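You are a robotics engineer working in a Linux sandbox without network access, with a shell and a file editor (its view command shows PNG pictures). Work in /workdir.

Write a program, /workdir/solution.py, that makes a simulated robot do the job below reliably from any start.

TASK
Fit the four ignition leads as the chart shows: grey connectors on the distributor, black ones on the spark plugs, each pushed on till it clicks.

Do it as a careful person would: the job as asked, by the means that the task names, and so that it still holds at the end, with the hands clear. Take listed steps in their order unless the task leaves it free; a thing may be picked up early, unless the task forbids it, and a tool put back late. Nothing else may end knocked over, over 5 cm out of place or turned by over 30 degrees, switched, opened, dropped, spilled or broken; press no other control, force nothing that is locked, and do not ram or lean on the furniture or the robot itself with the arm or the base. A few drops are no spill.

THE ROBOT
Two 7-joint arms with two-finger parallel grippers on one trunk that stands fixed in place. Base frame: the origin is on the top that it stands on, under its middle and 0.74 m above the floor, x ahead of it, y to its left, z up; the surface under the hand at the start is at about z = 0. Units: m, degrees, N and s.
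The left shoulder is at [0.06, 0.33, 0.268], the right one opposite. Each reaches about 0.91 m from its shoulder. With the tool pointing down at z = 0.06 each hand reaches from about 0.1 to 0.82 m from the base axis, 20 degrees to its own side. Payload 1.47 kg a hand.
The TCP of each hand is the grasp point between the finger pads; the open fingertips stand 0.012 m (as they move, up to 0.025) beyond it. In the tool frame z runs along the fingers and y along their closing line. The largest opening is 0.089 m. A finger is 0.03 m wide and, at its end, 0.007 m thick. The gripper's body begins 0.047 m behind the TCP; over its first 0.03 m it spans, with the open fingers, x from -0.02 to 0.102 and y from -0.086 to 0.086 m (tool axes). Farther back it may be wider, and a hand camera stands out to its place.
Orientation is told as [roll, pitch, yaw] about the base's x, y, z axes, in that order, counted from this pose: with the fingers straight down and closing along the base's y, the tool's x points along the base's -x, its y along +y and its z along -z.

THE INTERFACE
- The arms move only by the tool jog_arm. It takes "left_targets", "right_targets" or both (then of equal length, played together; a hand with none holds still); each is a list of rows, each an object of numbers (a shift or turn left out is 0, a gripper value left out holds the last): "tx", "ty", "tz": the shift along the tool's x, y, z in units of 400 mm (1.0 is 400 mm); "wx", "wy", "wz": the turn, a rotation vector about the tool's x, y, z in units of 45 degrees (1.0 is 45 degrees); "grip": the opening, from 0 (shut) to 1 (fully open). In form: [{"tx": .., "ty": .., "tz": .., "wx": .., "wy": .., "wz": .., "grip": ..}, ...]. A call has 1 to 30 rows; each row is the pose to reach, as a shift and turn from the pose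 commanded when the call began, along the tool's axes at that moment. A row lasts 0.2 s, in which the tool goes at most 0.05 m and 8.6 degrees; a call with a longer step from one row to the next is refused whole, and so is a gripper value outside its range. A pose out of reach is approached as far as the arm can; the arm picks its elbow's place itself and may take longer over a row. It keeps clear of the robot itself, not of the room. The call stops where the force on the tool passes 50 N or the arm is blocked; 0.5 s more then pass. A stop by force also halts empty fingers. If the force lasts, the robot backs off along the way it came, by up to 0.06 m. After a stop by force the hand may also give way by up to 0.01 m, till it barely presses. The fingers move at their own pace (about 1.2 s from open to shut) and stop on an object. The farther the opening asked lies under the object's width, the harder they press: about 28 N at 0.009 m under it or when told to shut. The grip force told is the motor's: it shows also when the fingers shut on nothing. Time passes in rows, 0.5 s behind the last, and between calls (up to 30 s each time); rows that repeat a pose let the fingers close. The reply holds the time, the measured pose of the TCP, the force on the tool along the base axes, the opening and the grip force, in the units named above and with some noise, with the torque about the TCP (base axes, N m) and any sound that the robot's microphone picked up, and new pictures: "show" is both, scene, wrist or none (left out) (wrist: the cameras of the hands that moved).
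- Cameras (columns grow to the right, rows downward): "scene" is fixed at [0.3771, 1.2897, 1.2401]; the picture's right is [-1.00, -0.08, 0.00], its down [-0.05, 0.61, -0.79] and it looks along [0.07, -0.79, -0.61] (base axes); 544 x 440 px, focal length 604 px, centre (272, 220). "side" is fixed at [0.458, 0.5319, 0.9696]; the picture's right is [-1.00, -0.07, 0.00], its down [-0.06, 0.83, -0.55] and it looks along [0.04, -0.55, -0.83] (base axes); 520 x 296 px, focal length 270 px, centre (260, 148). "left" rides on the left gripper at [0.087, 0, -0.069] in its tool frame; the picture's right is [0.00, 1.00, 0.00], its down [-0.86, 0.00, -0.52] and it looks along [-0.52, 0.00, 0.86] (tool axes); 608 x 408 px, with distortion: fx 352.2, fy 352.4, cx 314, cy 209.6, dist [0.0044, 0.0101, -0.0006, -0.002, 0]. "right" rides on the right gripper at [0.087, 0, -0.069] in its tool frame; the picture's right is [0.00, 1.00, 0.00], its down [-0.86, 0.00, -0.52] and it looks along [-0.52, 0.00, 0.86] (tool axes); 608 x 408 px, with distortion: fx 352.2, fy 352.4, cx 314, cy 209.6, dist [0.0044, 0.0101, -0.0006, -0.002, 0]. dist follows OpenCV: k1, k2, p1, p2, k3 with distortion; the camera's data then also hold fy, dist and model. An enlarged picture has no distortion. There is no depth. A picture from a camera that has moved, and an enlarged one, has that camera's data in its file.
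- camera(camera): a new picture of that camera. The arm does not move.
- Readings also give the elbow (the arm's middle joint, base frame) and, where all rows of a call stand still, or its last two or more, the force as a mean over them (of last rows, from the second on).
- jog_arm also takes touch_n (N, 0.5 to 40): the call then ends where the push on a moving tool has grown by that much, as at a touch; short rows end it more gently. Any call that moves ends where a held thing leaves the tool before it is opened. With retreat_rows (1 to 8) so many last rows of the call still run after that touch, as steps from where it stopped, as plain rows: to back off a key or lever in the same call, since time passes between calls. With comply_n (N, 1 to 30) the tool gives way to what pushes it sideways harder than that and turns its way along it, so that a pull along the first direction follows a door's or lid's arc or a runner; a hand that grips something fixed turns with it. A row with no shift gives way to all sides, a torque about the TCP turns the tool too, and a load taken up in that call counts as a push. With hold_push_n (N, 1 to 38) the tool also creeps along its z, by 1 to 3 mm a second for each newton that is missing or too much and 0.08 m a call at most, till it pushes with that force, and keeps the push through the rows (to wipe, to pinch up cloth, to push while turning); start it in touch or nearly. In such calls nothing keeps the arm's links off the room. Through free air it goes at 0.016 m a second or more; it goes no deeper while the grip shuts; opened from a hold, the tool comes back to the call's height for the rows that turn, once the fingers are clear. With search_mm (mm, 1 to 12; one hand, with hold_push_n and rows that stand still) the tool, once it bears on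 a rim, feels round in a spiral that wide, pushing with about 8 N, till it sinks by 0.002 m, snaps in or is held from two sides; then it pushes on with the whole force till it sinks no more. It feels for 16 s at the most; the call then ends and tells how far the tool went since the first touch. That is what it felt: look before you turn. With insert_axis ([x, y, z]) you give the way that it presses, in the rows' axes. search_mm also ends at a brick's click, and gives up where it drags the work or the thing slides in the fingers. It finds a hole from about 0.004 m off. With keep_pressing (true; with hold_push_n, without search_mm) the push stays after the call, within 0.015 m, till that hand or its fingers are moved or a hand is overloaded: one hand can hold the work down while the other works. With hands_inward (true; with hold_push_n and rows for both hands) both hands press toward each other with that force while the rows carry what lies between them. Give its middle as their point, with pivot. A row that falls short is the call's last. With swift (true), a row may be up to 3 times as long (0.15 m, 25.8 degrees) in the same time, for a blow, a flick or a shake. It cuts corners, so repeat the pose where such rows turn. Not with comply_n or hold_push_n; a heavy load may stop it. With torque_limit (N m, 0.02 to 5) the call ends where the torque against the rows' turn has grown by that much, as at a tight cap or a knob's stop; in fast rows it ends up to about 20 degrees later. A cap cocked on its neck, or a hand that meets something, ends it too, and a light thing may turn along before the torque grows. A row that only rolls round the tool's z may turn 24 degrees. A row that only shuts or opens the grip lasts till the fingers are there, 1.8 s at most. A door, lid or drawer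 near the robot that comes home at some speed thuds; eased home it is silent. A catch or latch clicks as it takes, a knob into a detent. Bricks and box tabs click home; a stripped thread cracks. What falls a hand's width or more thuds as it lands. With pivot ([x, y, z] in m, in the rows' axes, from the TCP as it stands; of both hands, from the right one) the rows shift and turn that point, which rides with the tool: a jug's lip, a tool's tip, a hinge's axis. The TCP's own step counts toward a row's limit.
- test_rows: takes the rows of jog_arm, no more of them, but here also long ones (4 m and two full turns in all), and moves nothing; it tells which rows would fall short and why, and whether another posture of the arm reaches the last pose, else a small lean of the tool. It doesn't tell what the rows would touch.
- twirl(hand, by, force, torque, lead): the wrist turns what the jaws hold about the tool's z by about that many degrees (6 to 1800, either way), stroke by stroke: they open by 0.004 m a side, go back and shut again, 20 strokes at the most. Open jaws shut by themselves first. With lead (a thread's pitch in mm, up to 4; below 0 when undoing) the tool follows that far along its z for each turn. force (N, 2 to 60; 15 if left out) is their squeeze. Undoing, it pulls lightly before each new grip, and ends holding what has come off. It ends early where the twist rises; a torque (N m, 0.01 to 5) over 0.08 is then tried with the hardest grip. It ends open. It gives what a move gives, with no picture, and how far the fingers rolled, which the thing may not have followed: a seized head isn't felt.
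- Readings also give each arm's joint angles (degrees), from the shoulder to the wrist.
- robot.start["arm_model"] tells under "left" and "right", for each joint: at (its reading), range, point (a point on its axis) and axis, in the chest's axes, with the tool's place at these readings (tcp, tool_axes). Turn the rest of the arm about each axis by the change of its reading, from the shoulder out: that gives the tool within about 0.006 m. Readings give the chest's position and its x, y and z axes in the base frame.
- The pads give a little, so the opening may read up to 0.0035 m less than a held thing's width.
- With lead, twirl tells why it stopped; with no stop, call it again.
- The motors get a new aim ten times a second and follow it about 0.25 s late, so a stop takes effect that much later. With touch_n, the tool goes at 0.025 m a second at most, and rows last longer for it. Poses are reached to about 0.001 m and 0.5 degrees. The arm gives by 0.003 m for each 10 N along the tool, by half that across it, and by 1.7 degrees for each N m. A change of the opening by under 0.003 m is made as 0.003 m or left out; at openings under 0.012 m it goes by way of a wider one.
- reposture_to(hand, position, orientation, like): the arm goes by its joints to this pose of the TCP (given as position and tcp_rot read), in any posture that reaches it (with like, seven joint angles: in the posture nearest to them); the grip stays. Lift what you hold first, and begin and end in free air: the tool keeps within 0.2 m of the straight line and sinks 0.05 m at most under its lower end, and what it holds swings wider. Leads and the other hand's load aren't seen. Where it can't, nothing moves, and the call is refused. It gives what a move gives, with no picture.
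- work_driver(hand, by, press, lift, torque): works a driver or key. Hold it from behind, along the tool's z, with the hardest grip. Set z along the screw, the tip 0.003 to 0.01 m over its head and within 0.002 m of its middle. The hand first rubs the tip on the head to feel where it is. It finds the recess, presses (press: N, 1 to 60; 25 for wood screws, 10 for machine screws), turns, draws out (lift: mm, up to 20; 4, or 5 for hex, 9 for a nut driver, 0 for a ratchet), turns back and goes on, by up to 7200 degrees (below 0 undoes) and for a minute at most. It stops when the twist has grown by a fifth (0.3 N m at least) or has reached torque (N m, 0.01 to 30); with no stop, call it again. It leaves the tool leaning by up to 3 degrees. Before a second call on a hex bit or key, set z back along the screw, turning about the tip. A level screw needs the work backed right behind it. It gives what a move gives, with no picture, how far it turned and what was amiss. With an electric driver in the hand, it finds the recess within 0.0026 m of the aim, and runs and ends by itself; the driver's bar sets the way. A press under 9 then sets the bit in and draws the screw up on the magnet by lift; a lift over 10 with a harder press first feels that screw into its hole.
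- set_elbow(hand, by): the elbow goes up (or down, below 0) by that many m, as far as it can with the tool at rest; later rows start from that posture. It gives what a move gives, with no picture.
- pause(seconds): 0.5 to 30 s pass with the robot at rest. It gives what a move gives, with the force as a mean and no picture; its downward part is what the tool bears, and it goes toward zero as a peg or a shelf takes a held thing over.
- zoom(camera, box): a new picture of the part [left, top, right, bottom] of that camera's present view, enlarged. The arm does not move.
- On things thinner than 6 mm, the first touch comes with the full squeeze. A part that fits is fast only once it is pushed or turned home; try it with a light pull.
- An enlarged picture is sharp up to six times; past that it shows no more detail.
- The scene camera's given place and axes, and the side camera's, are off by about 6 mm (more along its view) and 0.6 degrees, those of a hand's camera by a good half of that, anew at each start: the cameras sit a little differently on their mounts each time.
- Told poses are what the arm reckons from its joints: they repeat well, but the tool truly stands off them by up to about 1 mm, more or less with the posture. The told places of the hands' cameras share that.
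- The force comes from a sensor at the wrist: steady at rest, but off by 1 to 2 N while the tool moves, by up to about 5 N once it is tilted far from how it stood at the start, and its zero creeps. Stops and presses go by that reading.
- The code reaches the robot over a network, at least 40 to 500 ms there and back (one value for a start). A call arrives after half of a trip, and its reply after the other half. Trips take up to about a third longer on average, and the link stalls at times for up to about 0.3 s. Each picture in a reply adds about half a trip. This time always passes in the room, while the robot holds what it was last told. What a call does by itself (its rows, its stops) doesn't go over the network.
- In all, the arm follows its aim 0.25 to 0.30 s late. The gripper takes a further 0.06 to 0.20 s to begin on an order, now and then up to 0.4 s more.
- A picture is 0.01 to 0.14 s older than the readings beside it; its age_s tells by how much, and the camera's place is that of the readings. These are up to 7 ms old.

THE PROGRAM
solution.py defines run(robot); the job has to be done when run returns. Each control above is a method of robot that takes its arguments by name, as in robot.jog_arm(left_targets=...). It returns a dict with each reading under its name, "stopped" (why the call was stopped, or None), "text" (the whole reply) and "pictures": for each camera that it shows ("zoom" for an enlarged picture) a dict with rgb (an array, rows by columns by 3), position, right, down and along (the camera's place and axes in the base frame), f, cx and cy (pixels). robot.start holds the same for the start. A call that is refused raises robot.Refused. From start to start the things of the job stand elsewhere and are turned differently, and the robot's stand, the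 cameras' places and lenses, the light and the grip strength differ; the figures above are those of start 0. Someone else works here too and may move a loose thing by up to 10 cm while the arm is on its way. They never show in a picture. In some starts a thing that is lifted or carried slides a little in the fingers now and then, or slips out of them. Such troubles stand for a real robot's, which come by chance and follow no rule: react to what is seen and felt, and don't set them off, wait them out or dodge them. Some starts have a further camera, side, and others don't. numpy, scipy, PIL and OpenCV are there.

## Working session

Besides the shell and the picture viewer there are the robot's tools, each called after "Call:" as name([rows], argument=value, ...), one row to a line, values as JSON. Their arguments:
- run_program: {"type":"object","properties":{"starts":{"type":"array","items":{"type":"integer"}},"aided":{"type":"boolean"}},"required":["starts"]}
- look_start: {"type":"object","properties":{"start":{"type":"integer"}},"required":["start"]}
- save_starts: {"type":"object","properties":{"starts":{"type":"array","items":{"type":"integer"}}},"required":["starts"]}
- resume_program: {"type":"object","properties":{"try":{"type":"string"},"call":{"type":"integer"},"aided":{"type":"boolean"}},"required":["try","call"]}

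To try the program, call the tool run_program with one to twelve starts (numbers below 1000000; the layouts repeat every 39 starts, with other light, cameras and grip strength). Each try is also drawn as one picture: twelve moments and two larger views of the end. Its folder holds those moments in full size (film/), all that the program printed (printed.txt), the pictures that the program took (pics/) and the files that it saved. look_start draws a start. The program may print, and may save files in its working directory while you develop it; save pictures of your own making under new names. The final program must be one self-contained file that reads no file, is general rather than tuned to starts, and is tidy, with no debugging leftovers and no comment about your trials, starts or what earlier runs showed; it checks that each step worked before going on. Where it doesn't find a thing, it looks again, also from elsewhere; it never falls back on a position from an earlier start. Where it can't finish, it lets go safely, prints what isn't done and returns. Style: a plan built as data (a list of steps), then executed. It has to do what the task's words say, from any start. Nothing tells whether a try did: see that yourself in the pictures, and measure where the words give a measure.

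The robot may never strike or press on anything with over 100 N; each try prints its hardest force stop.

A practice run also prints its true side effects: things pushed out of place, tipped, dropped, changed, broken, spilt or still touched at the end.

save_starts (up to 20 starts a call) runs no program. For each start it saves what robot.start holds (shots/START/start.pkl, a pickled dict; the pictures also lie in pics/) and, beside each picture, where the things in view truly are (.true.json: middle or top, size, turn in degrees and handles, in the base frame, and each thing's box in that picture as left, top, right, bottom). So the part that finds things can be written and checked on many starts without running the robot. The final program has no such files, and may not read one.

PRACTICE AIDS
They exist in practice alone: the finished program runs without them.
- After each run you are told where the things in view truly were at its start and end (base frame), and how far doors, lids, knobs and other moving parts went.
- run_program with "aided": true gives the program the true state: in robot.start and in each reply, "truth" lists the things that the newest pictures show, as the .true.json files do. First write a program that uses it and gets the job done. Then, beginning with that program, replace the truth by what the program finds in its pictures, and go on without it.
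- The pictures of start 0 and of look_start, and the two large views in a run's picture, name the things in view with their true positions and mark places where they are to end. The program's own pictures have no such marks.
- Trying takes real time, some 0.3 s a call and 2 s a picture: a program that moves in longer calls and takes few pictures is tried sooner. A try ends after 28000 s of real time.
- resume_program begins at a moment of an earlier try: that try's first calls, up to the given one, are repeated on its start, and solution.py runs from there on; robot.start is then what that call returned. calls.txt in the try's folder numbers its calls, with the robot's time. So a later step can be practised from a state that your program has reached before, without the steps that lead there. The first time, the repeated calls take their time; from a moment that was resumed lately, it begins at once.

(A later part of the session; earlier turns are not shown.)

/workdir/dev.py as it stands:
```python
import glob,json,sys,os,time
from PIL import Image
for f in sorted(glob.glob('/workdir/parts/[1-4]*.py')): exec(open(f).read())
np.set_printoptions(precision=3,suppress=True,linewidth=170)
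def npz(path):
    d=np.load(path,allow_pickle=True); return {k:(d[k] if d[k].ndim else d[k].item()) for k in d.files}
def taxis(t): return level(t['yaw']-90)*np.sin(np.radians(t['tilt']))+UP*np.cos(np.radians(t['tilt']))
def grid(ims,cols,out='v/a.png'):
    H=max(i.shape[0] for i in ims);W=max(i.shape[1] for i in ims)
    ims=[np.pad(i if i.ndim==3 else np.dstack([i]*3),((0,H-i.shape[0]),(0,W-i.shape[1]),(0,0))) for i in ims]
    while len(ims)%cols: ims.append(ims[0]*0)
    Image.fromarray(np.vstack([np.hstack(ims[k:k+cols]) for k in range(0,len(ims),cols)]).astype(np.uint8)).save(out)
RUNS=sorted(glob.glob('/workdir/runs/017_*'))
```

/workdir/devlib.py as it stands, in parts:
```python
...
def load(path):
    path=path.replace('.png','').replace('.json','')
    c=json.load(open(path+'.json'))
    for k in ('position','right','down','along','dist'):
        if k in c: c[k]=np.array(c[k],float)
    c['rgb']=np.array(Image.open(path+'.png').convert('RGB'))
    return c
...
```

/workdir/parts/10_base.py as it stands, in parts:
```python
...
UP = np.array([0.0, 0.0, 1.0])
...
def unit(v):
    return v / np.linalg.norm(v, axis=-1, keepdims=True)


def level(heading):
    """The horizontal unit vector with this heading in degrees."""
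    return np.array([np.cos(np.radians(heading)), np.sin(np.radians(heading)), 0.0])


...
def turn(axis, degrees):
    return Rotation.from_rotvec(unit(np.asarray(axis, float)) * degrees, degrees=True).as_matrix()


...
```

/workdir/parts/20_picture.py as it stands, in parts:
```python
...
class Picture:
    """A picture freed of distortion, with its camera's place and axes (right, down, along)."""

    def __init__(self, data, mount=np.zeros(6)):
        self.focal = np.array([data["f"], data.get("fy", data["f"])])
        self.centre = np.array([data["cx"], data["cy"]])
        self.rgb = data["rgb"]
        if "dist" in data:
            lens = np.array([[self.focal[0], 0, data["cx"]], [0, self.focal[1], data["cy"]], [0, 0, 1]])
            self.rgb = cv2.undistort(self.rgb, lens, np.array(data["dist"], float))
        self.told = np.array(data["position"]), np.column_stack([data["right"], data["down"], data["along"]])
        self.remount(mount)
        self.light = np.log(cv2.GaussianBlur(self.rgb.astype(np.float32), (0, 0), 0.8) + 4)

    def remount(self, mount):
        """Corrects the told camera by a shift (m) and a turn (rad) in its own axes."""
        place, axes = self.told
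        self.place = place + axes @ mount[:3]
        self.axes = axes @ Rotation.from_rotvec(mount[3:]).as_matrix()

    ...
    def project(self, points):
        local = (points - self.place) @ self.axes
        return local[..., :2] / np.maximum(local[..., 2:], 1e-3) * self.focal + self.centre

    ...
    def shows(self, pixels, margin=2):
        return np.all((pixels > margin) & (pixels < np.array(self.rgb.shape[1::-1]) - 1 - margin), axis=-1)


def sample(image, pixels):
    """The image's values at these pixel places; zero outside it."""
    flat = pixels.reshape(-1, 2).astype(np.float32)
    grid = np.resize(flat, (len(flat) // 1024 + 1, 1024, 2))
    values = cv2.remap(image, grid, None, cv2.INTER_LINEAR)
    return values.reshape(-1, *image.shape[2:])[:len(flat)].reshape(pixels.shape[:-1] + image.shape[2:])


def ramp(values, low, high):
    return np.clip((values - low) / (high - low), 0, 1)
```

View /workdir/v/a.png

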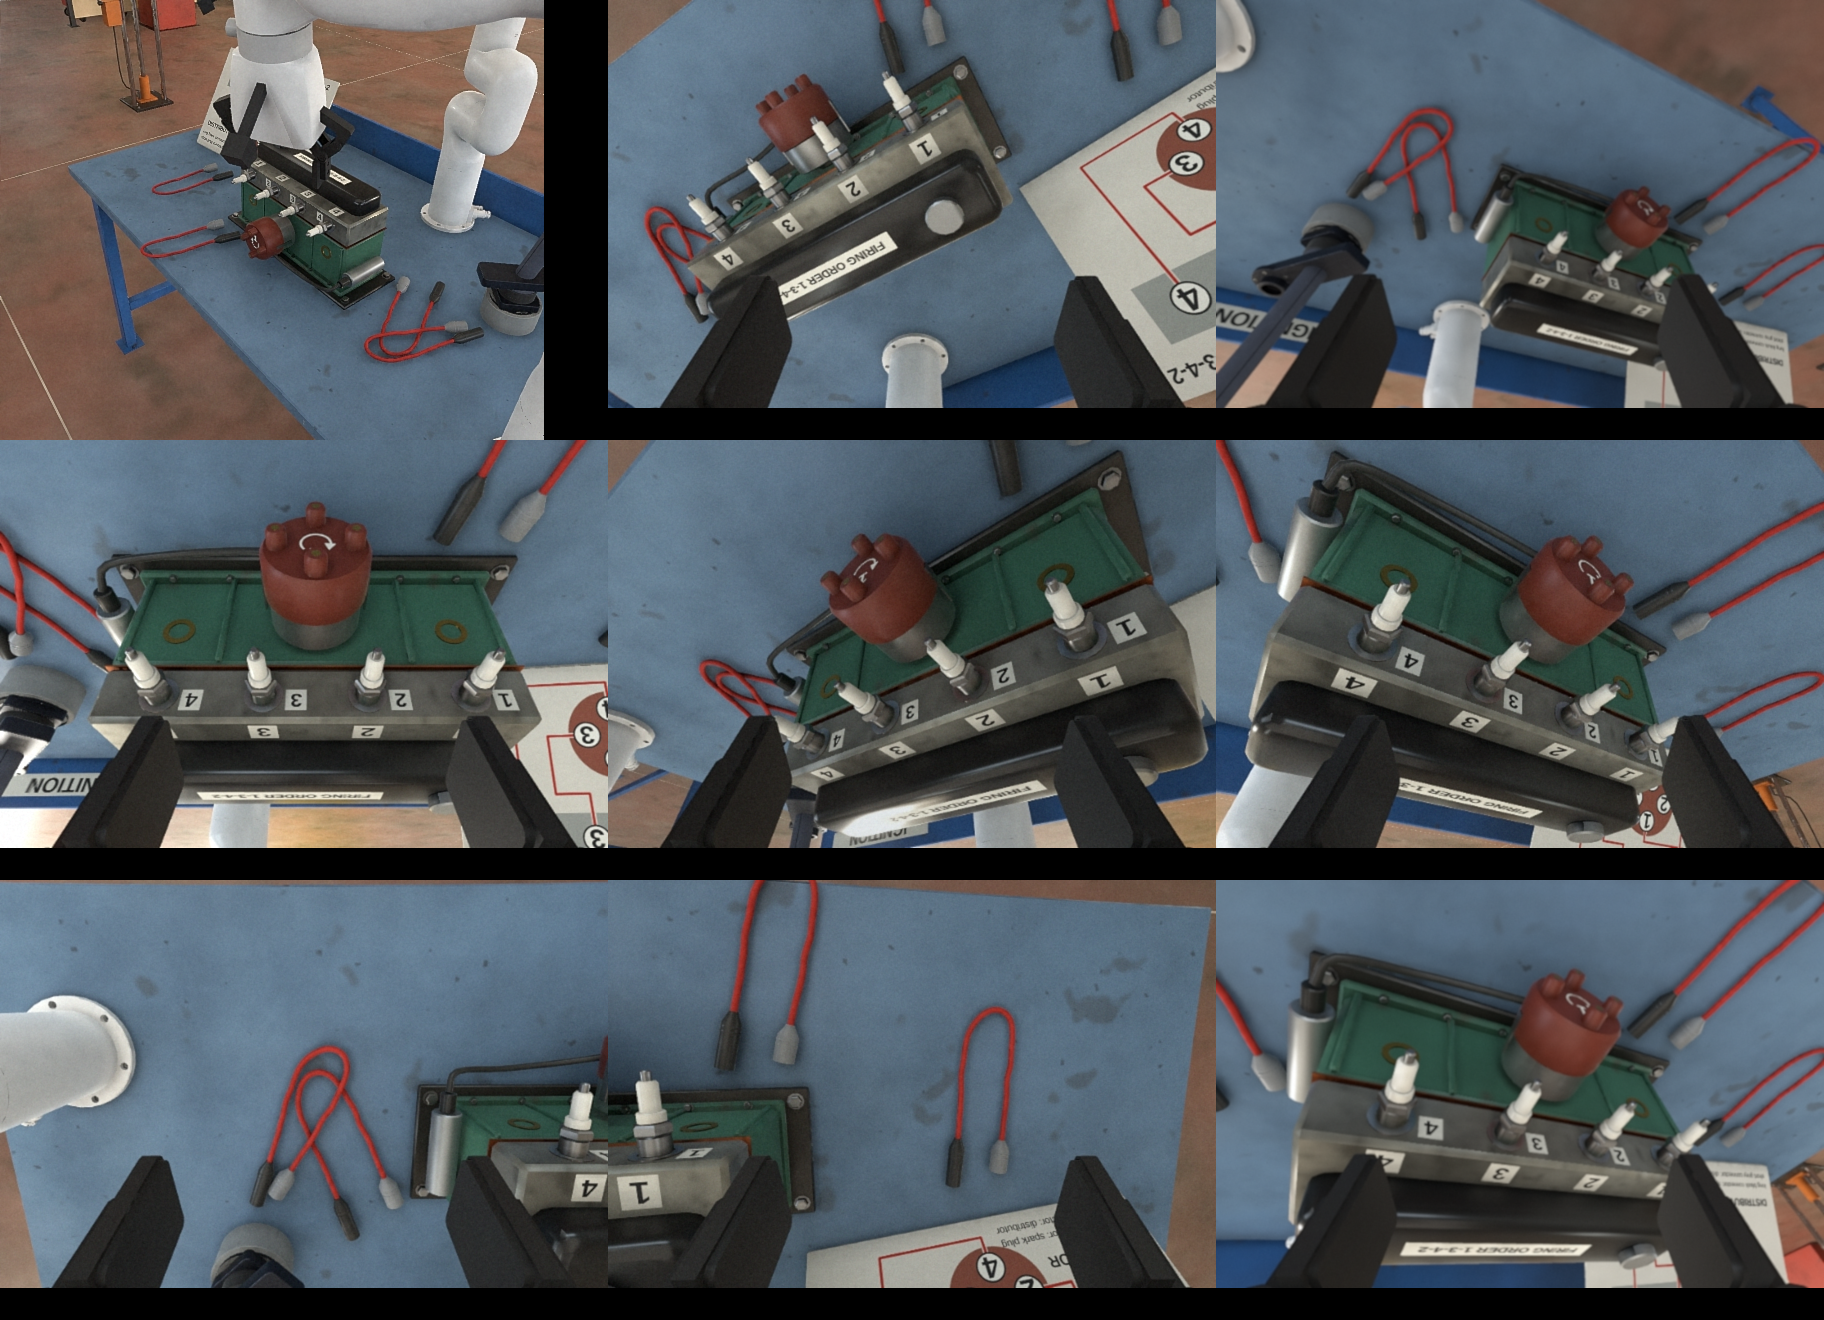

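```bash
cd /workdir && ls runs; ls runs/014*/pics | grep png | head -80; cat montage.py
```

```text
002_start1
004_start1
005_start1
006_start1
007_start1
008_start1
009_start1
010_start1
011_start1
012_start1
013_start1
014_start1
015_start1
015_start10
015_start4
016_start10
016_start4
017_start39
017_start40
017_start41
017_start42
017_start43
017_start44
017_start45
017_start46
017_start47
017_start48
017_start49
017_start50
000_left.png
000_right.png
000_scene.png
000_side.png
006_right.png
012_right.png
023_left.png
025_left.png
026_zoom.png
030_left.png
031_zoom.png
035_zoom.png
036_right.png
037_left.png
056_zoom.png
057_right.png
063_left.png
091_zoom.png
092_left.png
099_zoom.png
100_scene.png
103_right.png
109_right.png
118_left.png
120_left.png
121_zoom.png
125_left.png
126_zoom.png
129_zoom.png
130_right.png
131_left.png
146_zoom.png
147_right.png
153_left.png
181_zoom.png
182_left.png
188_zoom.png
189_scene.png
192_right.png
197_right.png
204_left.png
206_left.png
207_zoom.png
211_left.png
212_zoom.png
215_zoom.png
216_right.png
217_left.png
233_zoom.png
234_right.png
240_left.png
268_zoom.png
269_left.png
275_zoom.png
276_scene.png
279_right.png
284_right.png
291_left.png
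293_left.png
294_zoom.png
297_left.png
298_zoom.png
301_zoom.png
302_right.png
303_left.png
317_zoom.png
318_right.png
324_left.png
350_zoom.png
351_left.png
357_zoom.png
358_scene.png
import sys
from PIL import Image, ImageDraw
def montage(files, out, cols=3, scale=1.0, labels=None):
    ims=[Image.open(f).convert('RGB') if isinstance(f,str) else Image.fromarray(f) for f in files]
    w=int(max(i.width for i in ims)*scale); h=int(max(i.height for i in ims)*scale)
    rows=(len(ims)+cols-1)//cols
    M=Image.new('RGB',(w*cols,h*rows))
    for k,i in enumerate(ims):
        i=i.resize((int(i.width*scale),int(i.height*scale)),Image.LANCZOS)
        d=ImageDraw.Draw(i); d.text((3,3),str(labels[k]) if labels else (files[k][-34:] if isinstance(files[k],str) else str(k)),fill=(255,255,0))
        M.paste(i,((k%cols)*w,(k//cols)*h))
    M.save(out)
if __name__=='__main__':
    montage(sys.argv[4:],sys.argv[1],int(sys.argv[2]),float(sys.argv[3]))
```

```bash
cd /workdir && P=runs/014_start1/pics; python montage.py v/a.png 3 1.0 $P/012_right.png $P/023_left.png $P/025_left.png $P/026_zoom.png $P/030_left.png $P/036_right.png $P/037_left.png $P/057_right.png $P/092_left.png
```

```text
(no output)
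```

View /workdir/v/a.png

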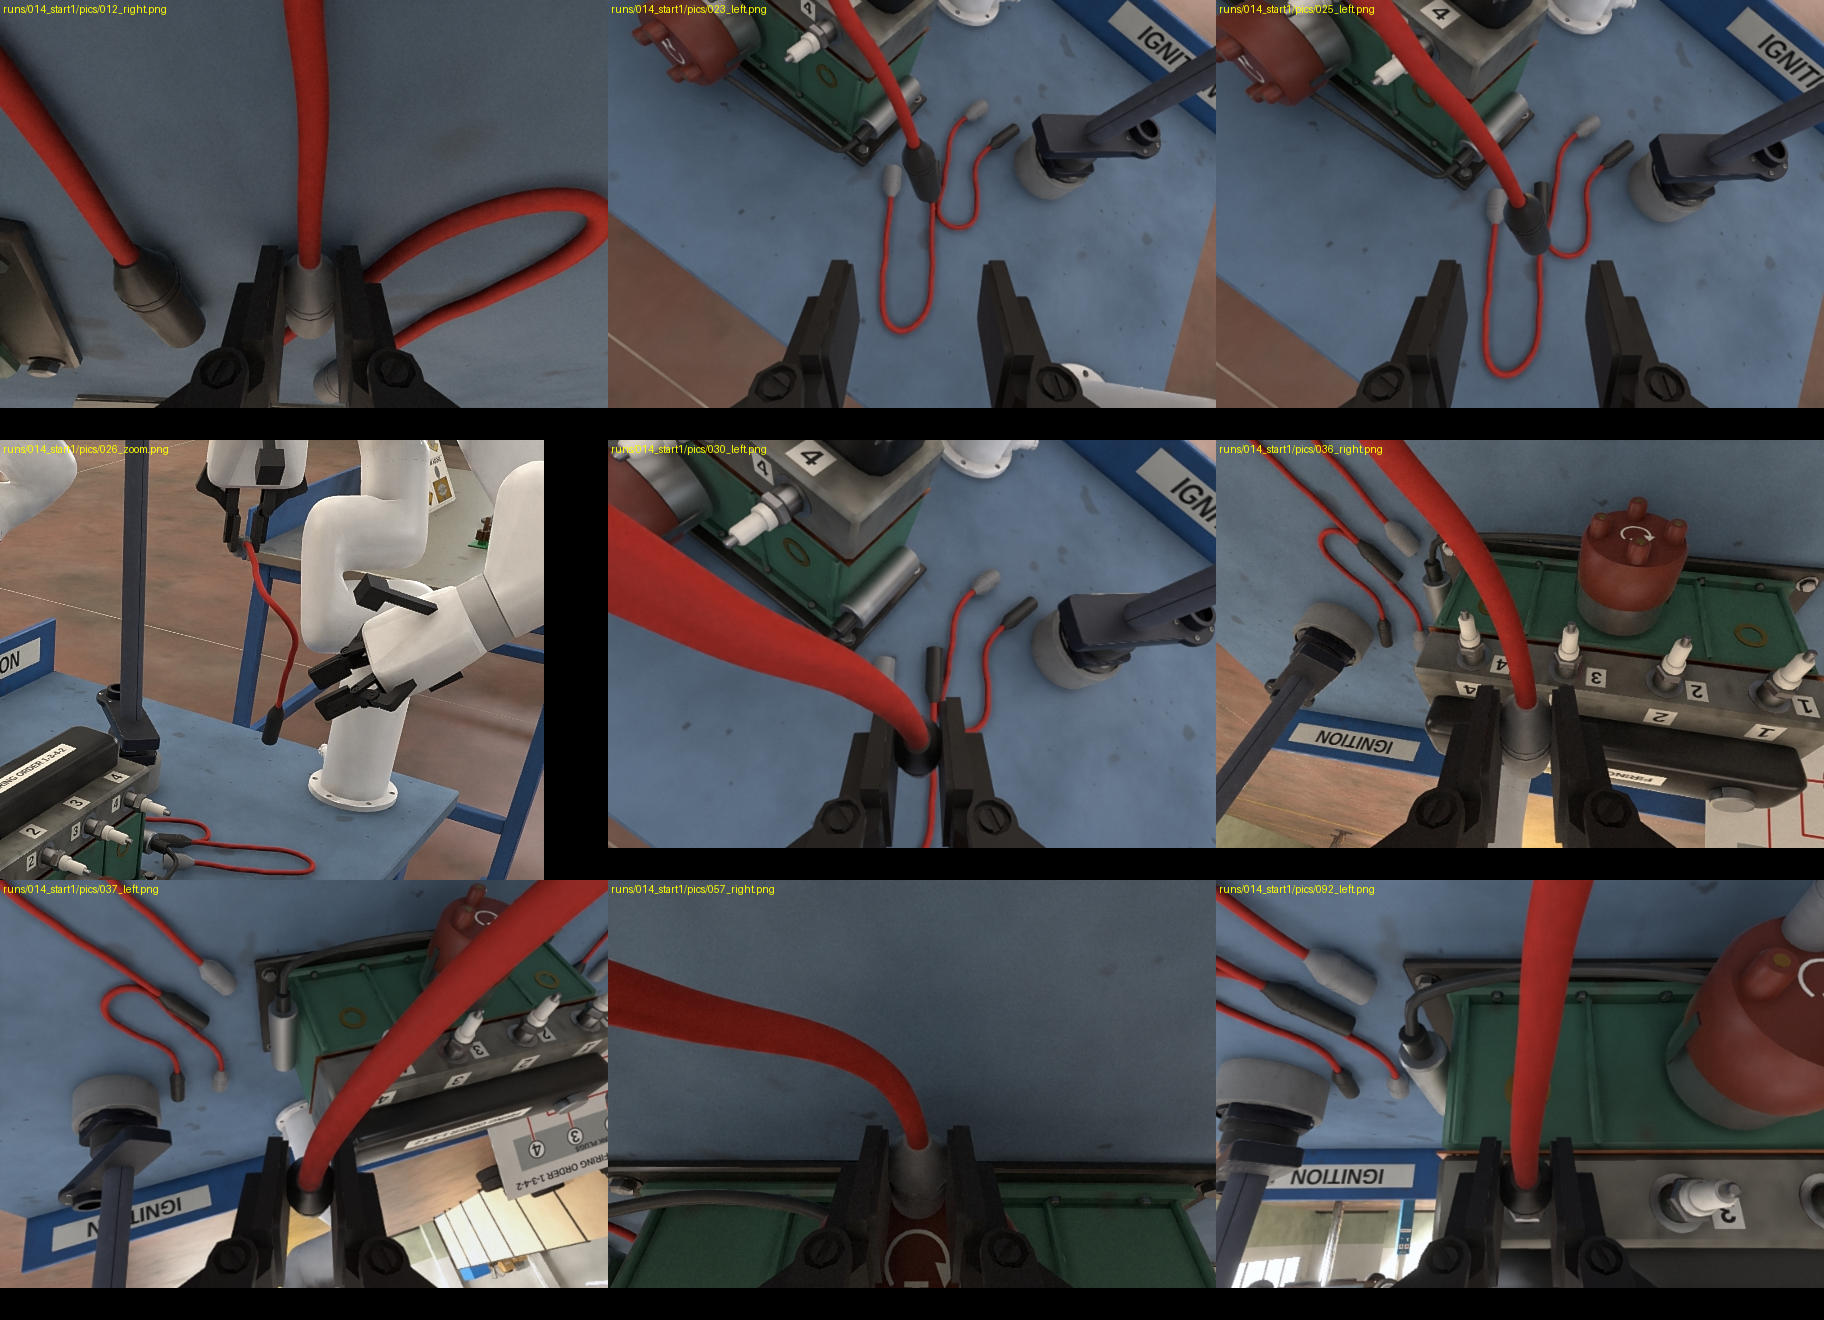

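```bash
cd /workdir
cat > t3.py <<'EOF'
from dev import *
r=RUNS[1]
O=np.array([.4695,-.0955,0]);n=level(44.6);u=level(134.6)
def rect(p,c,a,b,la,lb,res=0.0003):
    A,B=np.meshgrid(np.arange(-la,la,res),np.arange(-lb,lb,res))
    P=c+A[...,None]*a+B[...,None]*b
    im=sample(p.rgb,p.project(P)).copy()
    for x in np.arange(-0.2,0.201,0.02):
        if abs(x)<la: i=int((x+la)/res); im[:8,i]=255;im[-8:,i]=255
        if abs(x)<lb: i=int((x+lb)/res); im[i,::6]=(255,255,0)
    return im
ims=[]
for nm in ['survey_right0','survey_right2']:
    p=Picture(npz(r+f'/{nm}.npz'))
    ims.append(rect(p,O-.092*n+.1*UP,u,-UP,.2,.1))
for nm in ['first_right']:
    p=Picture(npz(r+f'/{nm}.npz'))
    ims.append(rect(p,O-.14*n+.175*UP,u,n,.2,.1))
grid(ims,1)
EOF
python t3.py
```

```text
(no output)
```

View /workdir/v/a.png

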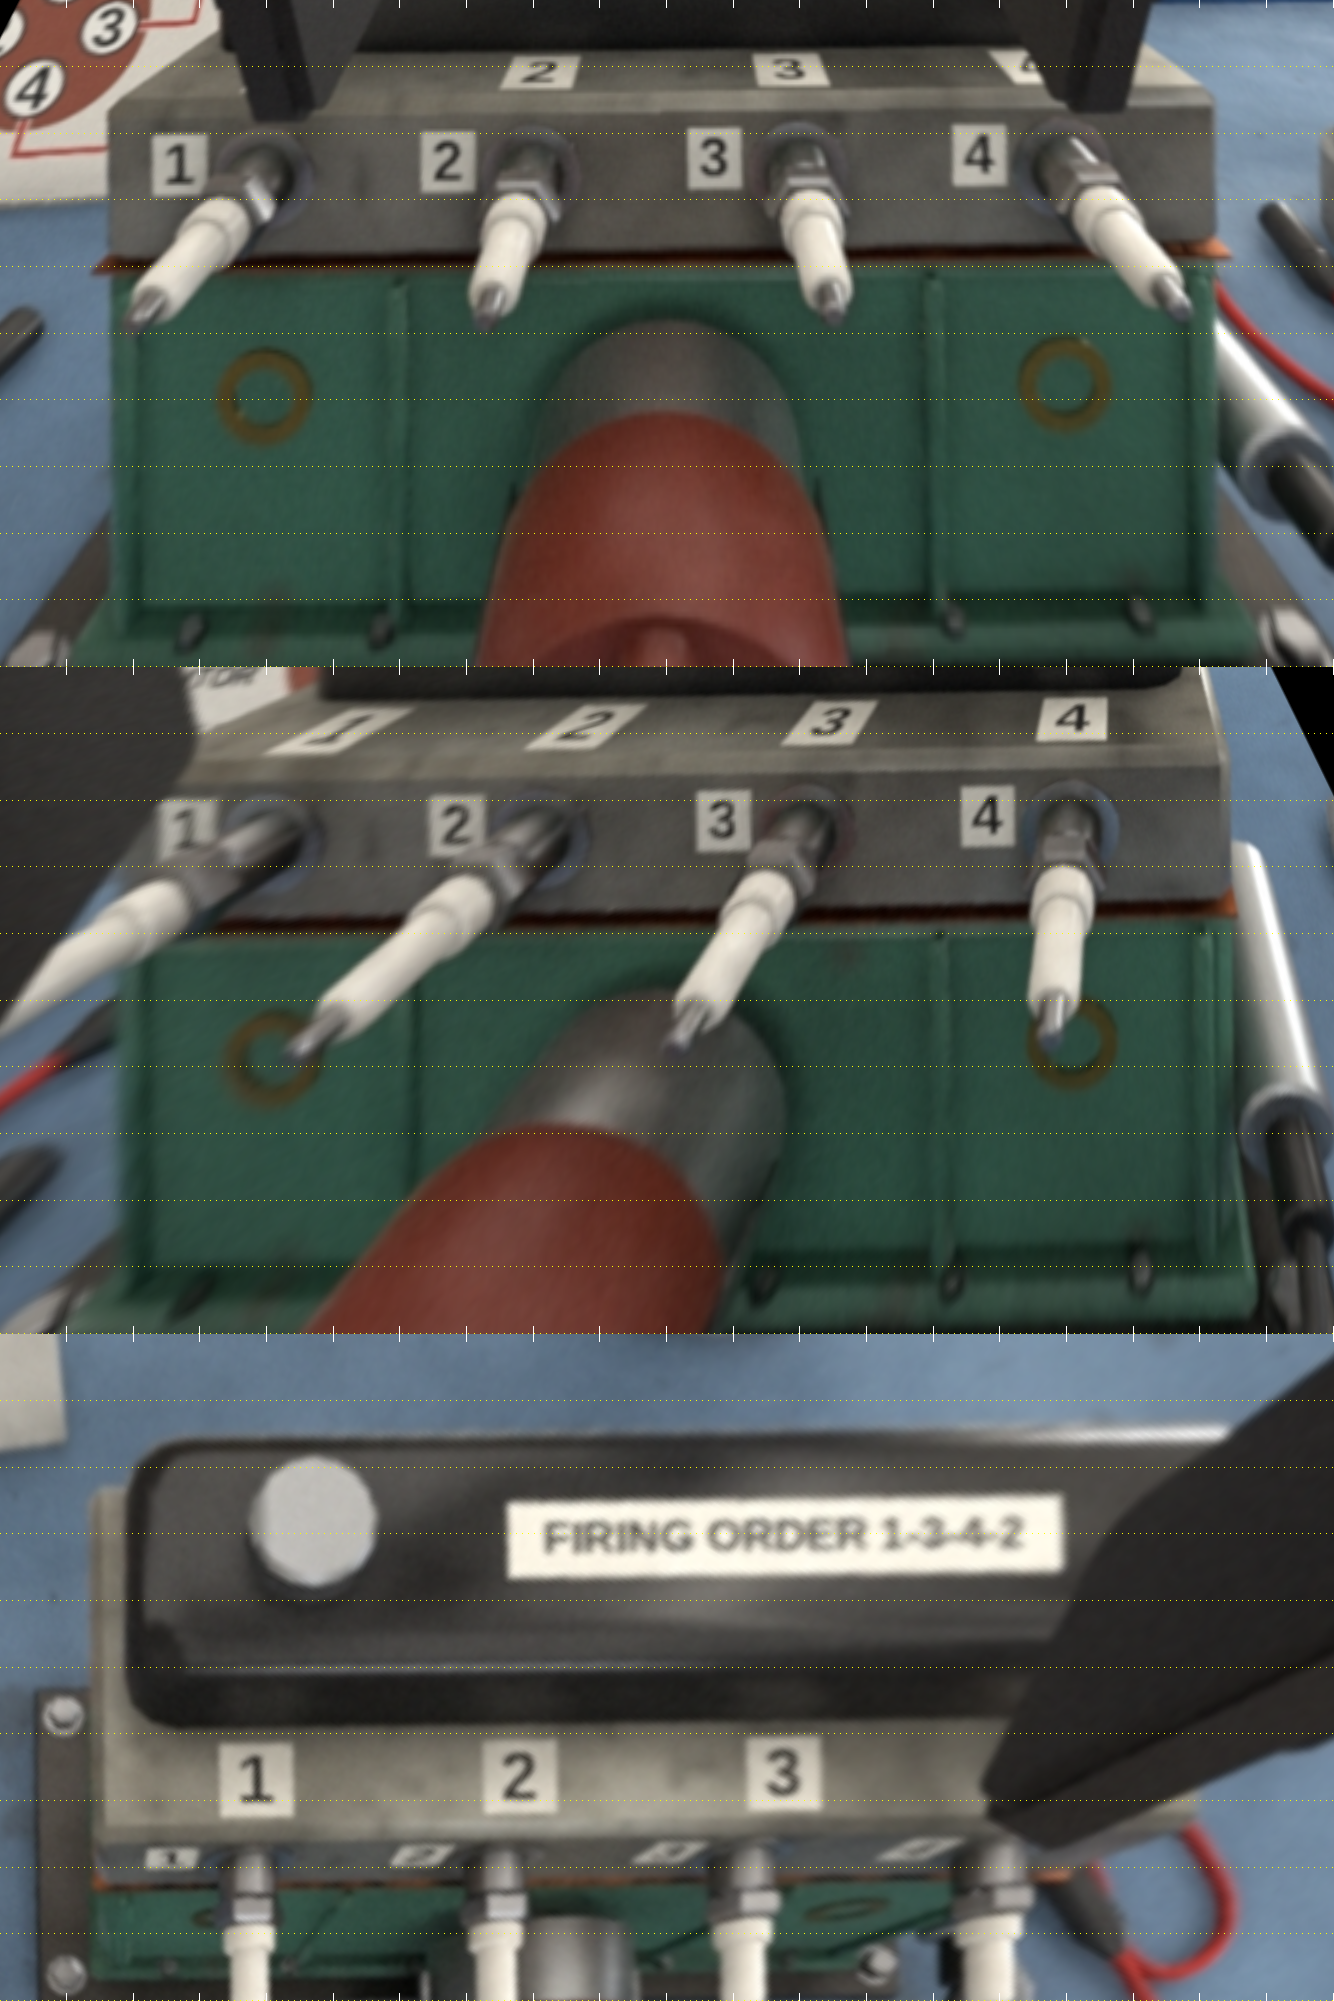

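```bash
cd /workdir && cat > parts/30_engine.py <<'EOF'


# ---------------------------------------------------------------- the engine
# Engine axes: n points out of the side with the plugs, u from plug 1 to plug 4, z up.
# The origin lies on the bench under the middle of the distributor's tower tips.

N, U, Z = np.eye(3)
TOWERS = {1: (0, 0, 0.103), 3: (0, 0.028, 0.075), 4: (0, 0, 0.047), 2: (0, -0.028, 0.075)}
PLUGS = {number: (-0.04, -0.2 + 0.08 * number, 0.15) for number in (1, 2, 3, 4)}


def oblong(first, second):
    """Points round a rectangle with these half sides, and the outward normal at each."""
    steps = np.linspace(-0.8, 0.8, 9)[:, None]
    sides = [(sign * a, b) for a, b in ((first, second), (second, first)) for sign in (1, -1)]
    return np.vstack([a + steps * b for a, b in sides]), np.repeat([unit(a) for a, _ in sides], len(steps), 0)


def ring(inner, outer):
    angles = np.radians(np.arange(0, 360, 15))[:, None]
    spokes = np.cos(angles) * U + np.sin(angles) * Z
    return np.vstack([spokes * outer, spokes * inner]), np.vstack([spokes, -spokes])


WHITE, BRASS = np.ones(3, np.float32) / 3, np.array([1.5, -1.5, 0], np.float32)
# Flat marks to measure by: middle, the way it faces, outline, and the colour by which it stands out.
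MARKS = ([((-0.092, u - 0.026, 0.151), N, oblong(0.0082 * U, 0.0093 * Z), WHITE) for _, u, _ in PLUGS.values()]
         + [((-0.108, u, 0.175), Z, oblong(0.011 * U, 0.011 * N), WHITE) for _, u, _ in PLUGS.values()]
         + [((-0.092, u, 0.082), N, ring(0.009, 0.014), BRASS) for u in (-0.12, 0.12)])


class Frame:
    """The engine's place on the bench."""

    def __init__(self, x, y, z, heading):
        self.origin, self.heading, self.axes = np.array([x, y, z]), heading, turn(UP, heading)
        self.n, self.u = self.axes[:, 0], self.axes[:, 1]

    def __call__(self, *place):
        return self.origin + np.squeeze(place) @ self.axes.T

    def local(self, points):
        return (points - self.origin) @ self.axes


def patch(n, u, z, facing):
    """A grid of points on a flat piece of the engine, each with the way it faces."""
    spans = [np.linspace(*span, int(np.ptp(span) / 0.025) + 2) if np.ndim(span) else [span] for span in (n, u, z)]
    points = np.stack(np.meshgrid(*spans), -1).reshape(-1, 3)
    return np.hstack([points, np.tile(facing, (len(points), 1))])


SKIN = {
    "green": np.vstack([patch(-0.092, (0.06, 0.155), (0.03, 0.11), N), patch(-0.092, (-0.155, -0.06), (0.03, 0.11), N),
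                        patch(-0.21, (-0.155, 0.155), (0.03, 0.11), -N),
                        patch((-0.2, -0.1), -0.165, (0.03, 0.11), -U), patch((-0.2, -0.1), 0.165, (0.09, 0.11), U)]),
    "red": np.vstack([patch((-0.05, -0.02), (-0.02, 0.02), 0.108, Z), patch(-0.013, (-0.02, 0.02), (0.06, 0.09), N)]),
    "dark": np.vstack([patch((-0.182, -0.174), (-0.14, 0.14), 0.212, Z), patch((-0.14, -0.132), (-0.14, 0.14), 0.212, Z)]),
    "white": np.vstack([patch((-0.16, -0.152), (-0.035, 0.09), 0.215, Z)]
                       + [patch((-0.066, -0.052), u, 0.152, Z) for _, u, _ in PLUGS.values()]),
    "bench": np.vstack([patch((-0.25, -0.24), (-0.2, 0.2), 0, Z), patch((-0.05, -0.04), (0.08, 0.2), 0, Z),
                        patch((-0.05, -0.04), (-0.2, -0.08), 0, Z), patch((-0.24, -0.05), -0.215, 0, Z),
                        patch((-0.24, -0.05), 0.225, 0, Z)]),
}


def skin_maps(picture):
    """How much each pixel looks like each part of the engine, less how much it looks like the bench."""
    bright, warm, blue = picture.tones
    bench = ramp(-np.hypot(warm, blue), -0.2, -0.1)
    plain = ramp(-np.hypot(warm - 0.17, blue + 0.33), -0.3, -0.18)
    maps = {"green": ramp(-warm, 0.1, 0.25) * ramp(-blue - warm, 0.1, 0.25), "red": ramp(warm, 0.6, 0.85),
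            "dark": plain * ramp(-bright, 0.3, 0.6), "white": plain * ramp(bright, 0.0, 0.3)}
    return {**{part: values - bench for part, values in maps.items()}, "bench": 0.5 * bench - maps["green"]}


def skin_score(picture, maps, guesses):
    """How well the picture shows the engine's colours, for each guess (x, y, heading)."""
    axes = Rotation.from_rotvec(guesses[:, 2:] * UP, degrees=True).as_matrix().transpose(0, 2, 1)
    total = 0
    for part, skin in SKIN.items():
        points = (guesses * [1, 1, 0])[:, None] + skin[:, :3] @ axes
        facing = np.sum(skin[:, 3:] @ axes * unit(picture.place - points), -1) > 0.15
        total += (sample(maps[part], picture.project(points)) * facing).sum(1) / np.maximum(facing.sum(1), 0.3 * len(skin))
    return total


def sight_engine(pictures):
    """The engine's rough place by its colours, and the score of that match."""
    views = [(picture, skin_maps(picture)) for picture in pictures]

    def best_of(guesses, count):
        scores = sum(skin_score(picture, maps, guesses) for picture, maps in views) / len(views)
        order = np.argsort(-scores)[:count]
        return guesses[order], scores[order[0]]

    def lattice(*spans):
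        return np.stack(np.meshgrid(*spans), -1).reshape(-1, 3)

    guesses, score = best_of(lattice(np.arange(0.15, 0.8, 0.03), np.arange(-0.5, 0.4, 0.03), np.arange(-180, 180, 15)), 30)
    for size in (1, 0.5, 0.25, 0.12):
        steps = lattice(*[np.linspace(-1, 1, 5)] * 3) * [0.02, 0.02, 8] * size
        guesses, score = best_of((guesses[:, None] + steps).reshape(-1, 3), 8)
    return Frame(*guesses[0, :2], 0, guesses[0, 2]), score


def find_marks(picture, engine, reach):
    """The marks that the picture shows within `reach` pixels of where they should be: (middle, pixel)."""
    found = []
    for middle, facing, (outline, normals), colour in MARKS:
        centre, rim = engine(middle), engine(middle + outline)
        if unit(picture.place - centre) @ engine.axes @ facing < 0.3 or not picture.shows(picture.project(rim), 6).all():
            continue
        tangents = unit(picture.project(rim + 0.001 * np.cross(normals, facing) @ engine.axes.T) - picture.project(rim))
        across, edge, image = 1.2 * tangents[:, ::-1] * [1, -1], picture.project(rim), picture.light @ colour
        across *= np.sign(np.sum(across * (picture.project(rim + 0.001 * normals @ engine.axes.T) - edge), -1))[:, None]
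        offset = np.zeros(2)
        for span in (np.arange(-reach, reach + 1), np.linspace(-1, 1, 11)):
            shifts = offset + np.stack(np.meshgrid(span, span), -1).reshape(-1, 1, 2)
            contrast = sample(image, edge - across + shifts) - sample(image, edge + across + shifts)
            best = np.argmax(np.sign(contrast).__mul__(np.sqrt(np.abs(contrast))).mean(1))
            offset = shifts[best, 0]
        if np.mean(contrast[best] > 0.5 * max(np.median(contrast[best]), 0.12)) > 0.85:
            found.append((np.array(middle), picture.project(centre) + offset))
    return found
EOF
python - <<'EOF'
s=open('/workdir/parts/20_picture.py').read()
s=s.replace('''        self.light = np.log(cv2.GaussianBlur(self.rgb.astype(np.float32), (0, 0), 0.8) + 4)
''','''        self.light = np.log(cv2.GaussianBlur(self.rgb.astype(np.float32), (0, 0), 0.8) + 4)
        tones = self.light @ np.array([[1 / 3, 1, -1], [1 / 3, -1, 0], [1 / 3, 0, 1]], np.float32)
        self.bench = bench_tones(tones) if bench is None else bench
        self.tones = np.moveaxis(tones - self.bench, -1, 0).copy()
''').replace('mount=np.zeros(6)):','mount=np.zeros(6), bench=None):')
s+='''

def bench_tones(tones):
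    """The bench's brightness, red less green and blue less red: it is the picture's large dull-blue area."""
    tones = tones[::3, ::3].reshape(-1, 3)
    middle = np.array([4.7, -0.17, 0.31], np.float32)
    for reach in (0.17, 0.12, 0.08):
        near = tones[(np.linalg.norm((tones - middle)[:, 1:], axis=1) < reach) & (tones[:, 0] > 3.7)]
        middle = np.median(near, 0) if len(near) else middle
    return middle
'''
open('/workdir/parts/20_picture.py','w').write(s)
EOF
cat > t4.py <<'EOF'
from dev import *
import pickle
res={}
for r in RUNS:
    t=time.time()
    ps=[Picture(npz(r+f'/first_{c}.npz')) for c in('scene','right','left')]
    e,s=sight_engine(ps); e1,s1=sight_engine(ps[1:2])
    print(r[-2:],e.origin,round(e.heading,1),round(s,2),'|',e1.origin,round(e1.heading,1),round(s1,2),[p.bench for p in ps],round(time.time()-t,1))
    res[r]=(*e.origin,e.heading)
pickle.dump(res,open('coarse.pkl','wb'))
EOF
python t4.py
```

```text
39 [ 0.503 -0.056  0.   ] 43.5 2.36 | [ 0.506 -0.069  0.   ] 43.5 2.49 [array([ 4.68 , -0.198,  0.352], dtype=float32), array([ 4.704, -0.197,  0.339], dtype=float32), array([ 4.674, -0.201,  0.354], dtype=float32)] 4.4
40 [ 0.472 -0.089  0.   ] 44.5 2.97 | [ 0.476 -0.099  0.   ] 45.0 2.94 [array([ 4.682, -0.189,  0.323], dtype=float32), array([ 4.807, -0.182,  0.338], dtype=float32), array([ 4.787, -0.151,  0.287], dtype=float32)] 4.3
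41 [ 0.47 -0.03  0.  ] 44.5 2.31 | [ 0.472 -0.029  0.   ] 42.0 2.11 [array([ 4.76 , -0.215,  0.374], dtype=float32), array([ 4.655, -0.161,  0.265], dtype=float32), array([ 4.86 , -0.174,  0.29 ], dtype=float32)] 4.4
42 [ 0.501 -0.056  0.   ] 45.5 2.74 | [ 0.508 -0.06   0.   ] 46.0 2.36 [array([ 4.384, -0.187,  0.332], dtype=float32), array([ 4.426, -0.174,  0.334], dtype=float32), array([ 4.582, -0.216,  0.394], dtype=float32)] 4.2
43 [ 0.364 -0.296  0.   ] 0.0 2.71 | [ 0.365 -0.297  0.   ] 0.5 3.02 [array([ 4.451, -0.147,  0.287], dtype=float32), array([ 4.488, -0.13 ,  0.236], dtype=float32), array([ 4.643, -0.042,  0.119], dtype=float32)] 4.4
44 [ 0.474 -0.093  0.   ] 45.0 2.32 | [ 0.469 -0.1    0.   ] 45.0 2.85 [array([ 4.485, -0.144,  0.231], dtype=float32), array([ 4.739, -0.103,  0.211], dtype=float32), array([ 4.737, -0.149,  0.278], dtype=float32)] 4.0
45 [ 0.37  -0.297  0.   ] 0.5 2.35 | [ 0.372 -0.3    0.   ] -0.5 2.94 [array([ 4.532, -0.21 ,  0.405], dtype=float32), array([ 4.877, -0.188,  0.369], dtype=float32), array([ 4.707, -0.227,  0.409], dtype=float32)] 4.1
46 [ 0.471 -0.09   0.   ] 45.0 2.81 | [ 0.477 -0.099  0.   ] 44.0 3.1 [array([ 4.541, -0.181,  0.379], dtype=float32), array([ 4.737, -0.185,  0.358], dtype=float32), array([ 4.879, -0.221,  0.418], dtype=float32)] 4.0
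47 [ 0.466 -0.095  0.   ] 44.0 2.75 | [ 0.474 -0.102  0.   ] 44.5 2.96 [array([ 4.55 , -0.192,  0.358], dtype=float32), array([ 4.577, -0.196,  0.373], dtype=float32), array([ 4.762, -0.117,  0.255], dtype=float32)] 3.9
48 [ 0.472 -0.025  0.   ] 41.0 1.88 | [ 0.474 -0.032  0.   ] 42.0 2.16 [array([ 4.073, -0.123,  0.376], dtype=float32), array([ 4.664, -0.179,  0.332], dtype=float32), array([ 4.746, -0.178,  0.347], dtype=float32)] 4.0
49 [ 0.47  -0.014  0.   ] 48.5 2.13 | [ 0.475 -0.025  0.   ] 44.0 2.05 [array([ 4.953, -0.22 ,  0.402], dtype=float32), array([ 4.985, -0.2  ,  0.338], dtype=float32), array([ 5.014, -0.188,  0.328], dtype=float32)] 4.0
50 [ 0.476 -0.09   0.   ] 45.5 2.56 | [ 0.47  -0.099  0.   ] 45.5 3.08 [array([ 4.503, -0.182,  0.325], dtype=float32), array([ 4.504, -0.197,  0.36 ], dtype=float32), array([ 4.706, -0.181,  0.318], dtype=float32)] 4.1
```

```bash
cd /workdir && cat >> parts/30_engine.py <<'EOF'


def adjust(pictures, rough):
    """The engine's place as one hand reckons it and that hand's true camera mount, from the marks in its pictures."""
    start = np.r_[rough.origin, rough.heading, np.zeros(6)]
    spread = np.array([0.02, 0.02, 0.001, 4, 0.003, 0.003, 0.003, 0.006, 0.006, 0.006])

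    def placed(values):
        for picture in pictures:
            picture.remount(values[4:])
        return Frame(*values[:4])

    def misses(values):
        engine = placed(values)
        return np.array([picture.project(engine(middle)) - pixel for picture, middle, pixel in seen]).reshape(-1, 2)

    values = start
    for reach in (24, 8, 4):
        seen = [(picture, *mark) for picture in pictures for mark in find_marks(picture, placed(values), reach)]
        values = least_squares(lambda trial: np.r_[misses(trial).ravel() / 0.5, (trial - start) / spread], values,
                               x_scale=spread, loss="soft_l1").x
    return placed(values), values[4:], np.sum(np.linalg.norm(misses(values), axis=1) < 2), seen
EOF
cat > t5.py <<'EOF'
from dev import *
import pickle
C=pickle.load(open('coarse.pkl','rb')); out={}; ims=[]
for r in RUNS:
  for h in('right','left'):
    t=time.time()
    ps=[Picture(npz(r+f'/survey_{h}{k}.npz')) for k in range(3)]
    e,m,n,seen=adjust(ps,Frame(*C[r]))
    res=np.array([p.project(e(mid))-px for p,mid,px in seen])
    print(r[-2:],h[0],e.origin*1000,round(e.heading,2),m[:3]*1000,np.degrees(m[3:]),n,len(seen),res.std(0),round(time.time()-t,1))
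    out[r,h]=(np.r_[e.origin,e.heading,m],[(ps.index(p),mid,px) for p,mid,px in seen])
    if r in RUNS[:1] or r==RUNS[9] and h=='right':
        for p in ps:
            im=p.rgb.copy()
            for q,mid,px in seen:
                if q is p: cv2.circle(im,tuple(np.round(px).astype(int)),3,(0,255,0),1)
            ims.append(im)
pickle.dump(out,open('adj.pkl','wb')); grid(ims,3)
EOF
python t5.py
```

```text
39 r [500.982 -63.664   0.1  ] 45.01 [-0.016 -1.999  0.261] [ 0.091 -0.085 -0.096] 14 25 [1.14  2.525] 0.3
39 l [499.03  -62.505  -2.248] 45.7 [ 1.022 -0.423 -3.831] [ 0.007 -0.057 -0.316] 11 20 [1.348 1.911] 0.3
40 r [466.787 -98.367   0.124] 45.39 [ 0.911 -0.212  1.29 ] [-0.415  0.074  0.02 ] 13 25 [1.119 2.513] 0.3
40 l [464.509 -99.246  -0.624] 46.12 [-0.099  2.085  1.485] [-0.106 -0.339 -0.618] 9 21 [1.524 1.965] 0.3
41 r [467.026 -26.747   0.393] 45.06 [ 1.201 -2.303  1.814] [-0.023 -0.175 -0.311] 15 26 [1.197 2.59 ] 0.3
41 l [465.739 -27.596  -1.964] 45.92 [ 0.924 -0.352 -4.481] [ 0.017 -0.215 -0.698] 11 23 [1.433 1.892] 0.3
42 r [500.162 -60.926   0.31 ] 45.24 [ 0.805 -1.492  7.503] [-0.139  0.038 -0.053] 14 24 [1.224 2.572] 0.3
42 l [500.703 -63.315  -2.886] 46.34 [ 5.701 -0.953 -1.02 ] [ 0.432 -0.286 -0.571] 13 22 [1.296 1.877] 0.3
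43 r [ 359.403 -299.75     0.432] 0.23 [ 0.8   -2.844  4.834] [0.055 0.196 0.102] 16 25 [1.062 2.591] 0.3
43 l [ 357.788 -295.537   -1.396] 1.16 [-0.547 -5.039 -3.314] [-0.176 -0.062 -0.413] 12 23 [1.535 1.94 ] 0.3
44 r [464.143 -98.006   0.535] 45.39 [-0.876 -4.172  6.479] [-0.542 -0.159 -0.084] 9 22 [1.321 2.573] 0.3
44 l [465.421 -95.968  -1.93 ] 45.97 [ 3.58   0.683 -8.774] [-0.159 -0.031 -0.22 ] 11 20 [1.359 1.869] 0.3
45 r [ 361.233 -299.709    0.002] 0.05 [-0.541 -1.826 -2.656] [0.021 0.005 0.026] 15 24 [1.079 2.513] 0.3
45 l [ 360.131 -298.505   -0.693] 0.83 [ 0.568 -0.018  1.491] [-0.147 -0.029 -0.424] 11 22 [1.593 1.932] 0.3
46 r [464.738 -99.359   0.065] 45.38 [1.896 1.582 3.7  ] [-0.527 -0.173 -0.418] 10 24 [1.334 2.532] 0.3
46 l [464.045 -97.337  -0.998] 45.54 [ 0.044  0.293 -3.325] [-0.088  0.044 -0.178] 12 22 [1.41  2.048] 0.3
47 r [ 467.081 -100.16     0.364] 44.45 [ 0.012 -1.854  7.915] [-0.057 -0.049  0.015] 8 26 [1.333 2.629] 0.3
47 l [ 463.26  -100.139   -1.503] 45.64 [ 3.296 -3.785  0.377] [-0.058  0.132 -0.328] 12 23 [1.535 1.936] 0.3
48 r [464.975 -29.159   0.187] 45.05 [ 0.32  -2.163 -1.391] [-0.287 -0.072 -0.075] 8 23 [1.245 2.593] 0.3
48 l [463.866 -26.596  -0.577] 45.63 [0.604 3.974 0.678] [-0.125 -0.081 -0.138] 13 20 [1.36  2.022] 0.3
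49 r [465.716 -28.415   0.214] 45.1 [2.101 0.364 2.131] [-0.765  0.348  0.383] 8 27 [1.405 2.445] 0.3
49 l [462.536 -27.77   -0.537] 45.92 [-0.72  -0.727 -0.64 ] [ 0.026 -0.208 -0.511] 10 21 [1.408 2.25 ] 0.3
50 r [466.981 -98.291  -0.012] 45.18 [ 0.306 -2.954 -7.174] [-0.053 -0.003 -0.052] 15 25 [0.997 2.483] 0.3
50 l [466.674 -99.103  -2.315] 45.98 [ -0.334  -1.822 -10.198] [ 0.198 -0.179 -0.439] 11 21 [1.241 2.041] 0.3
```

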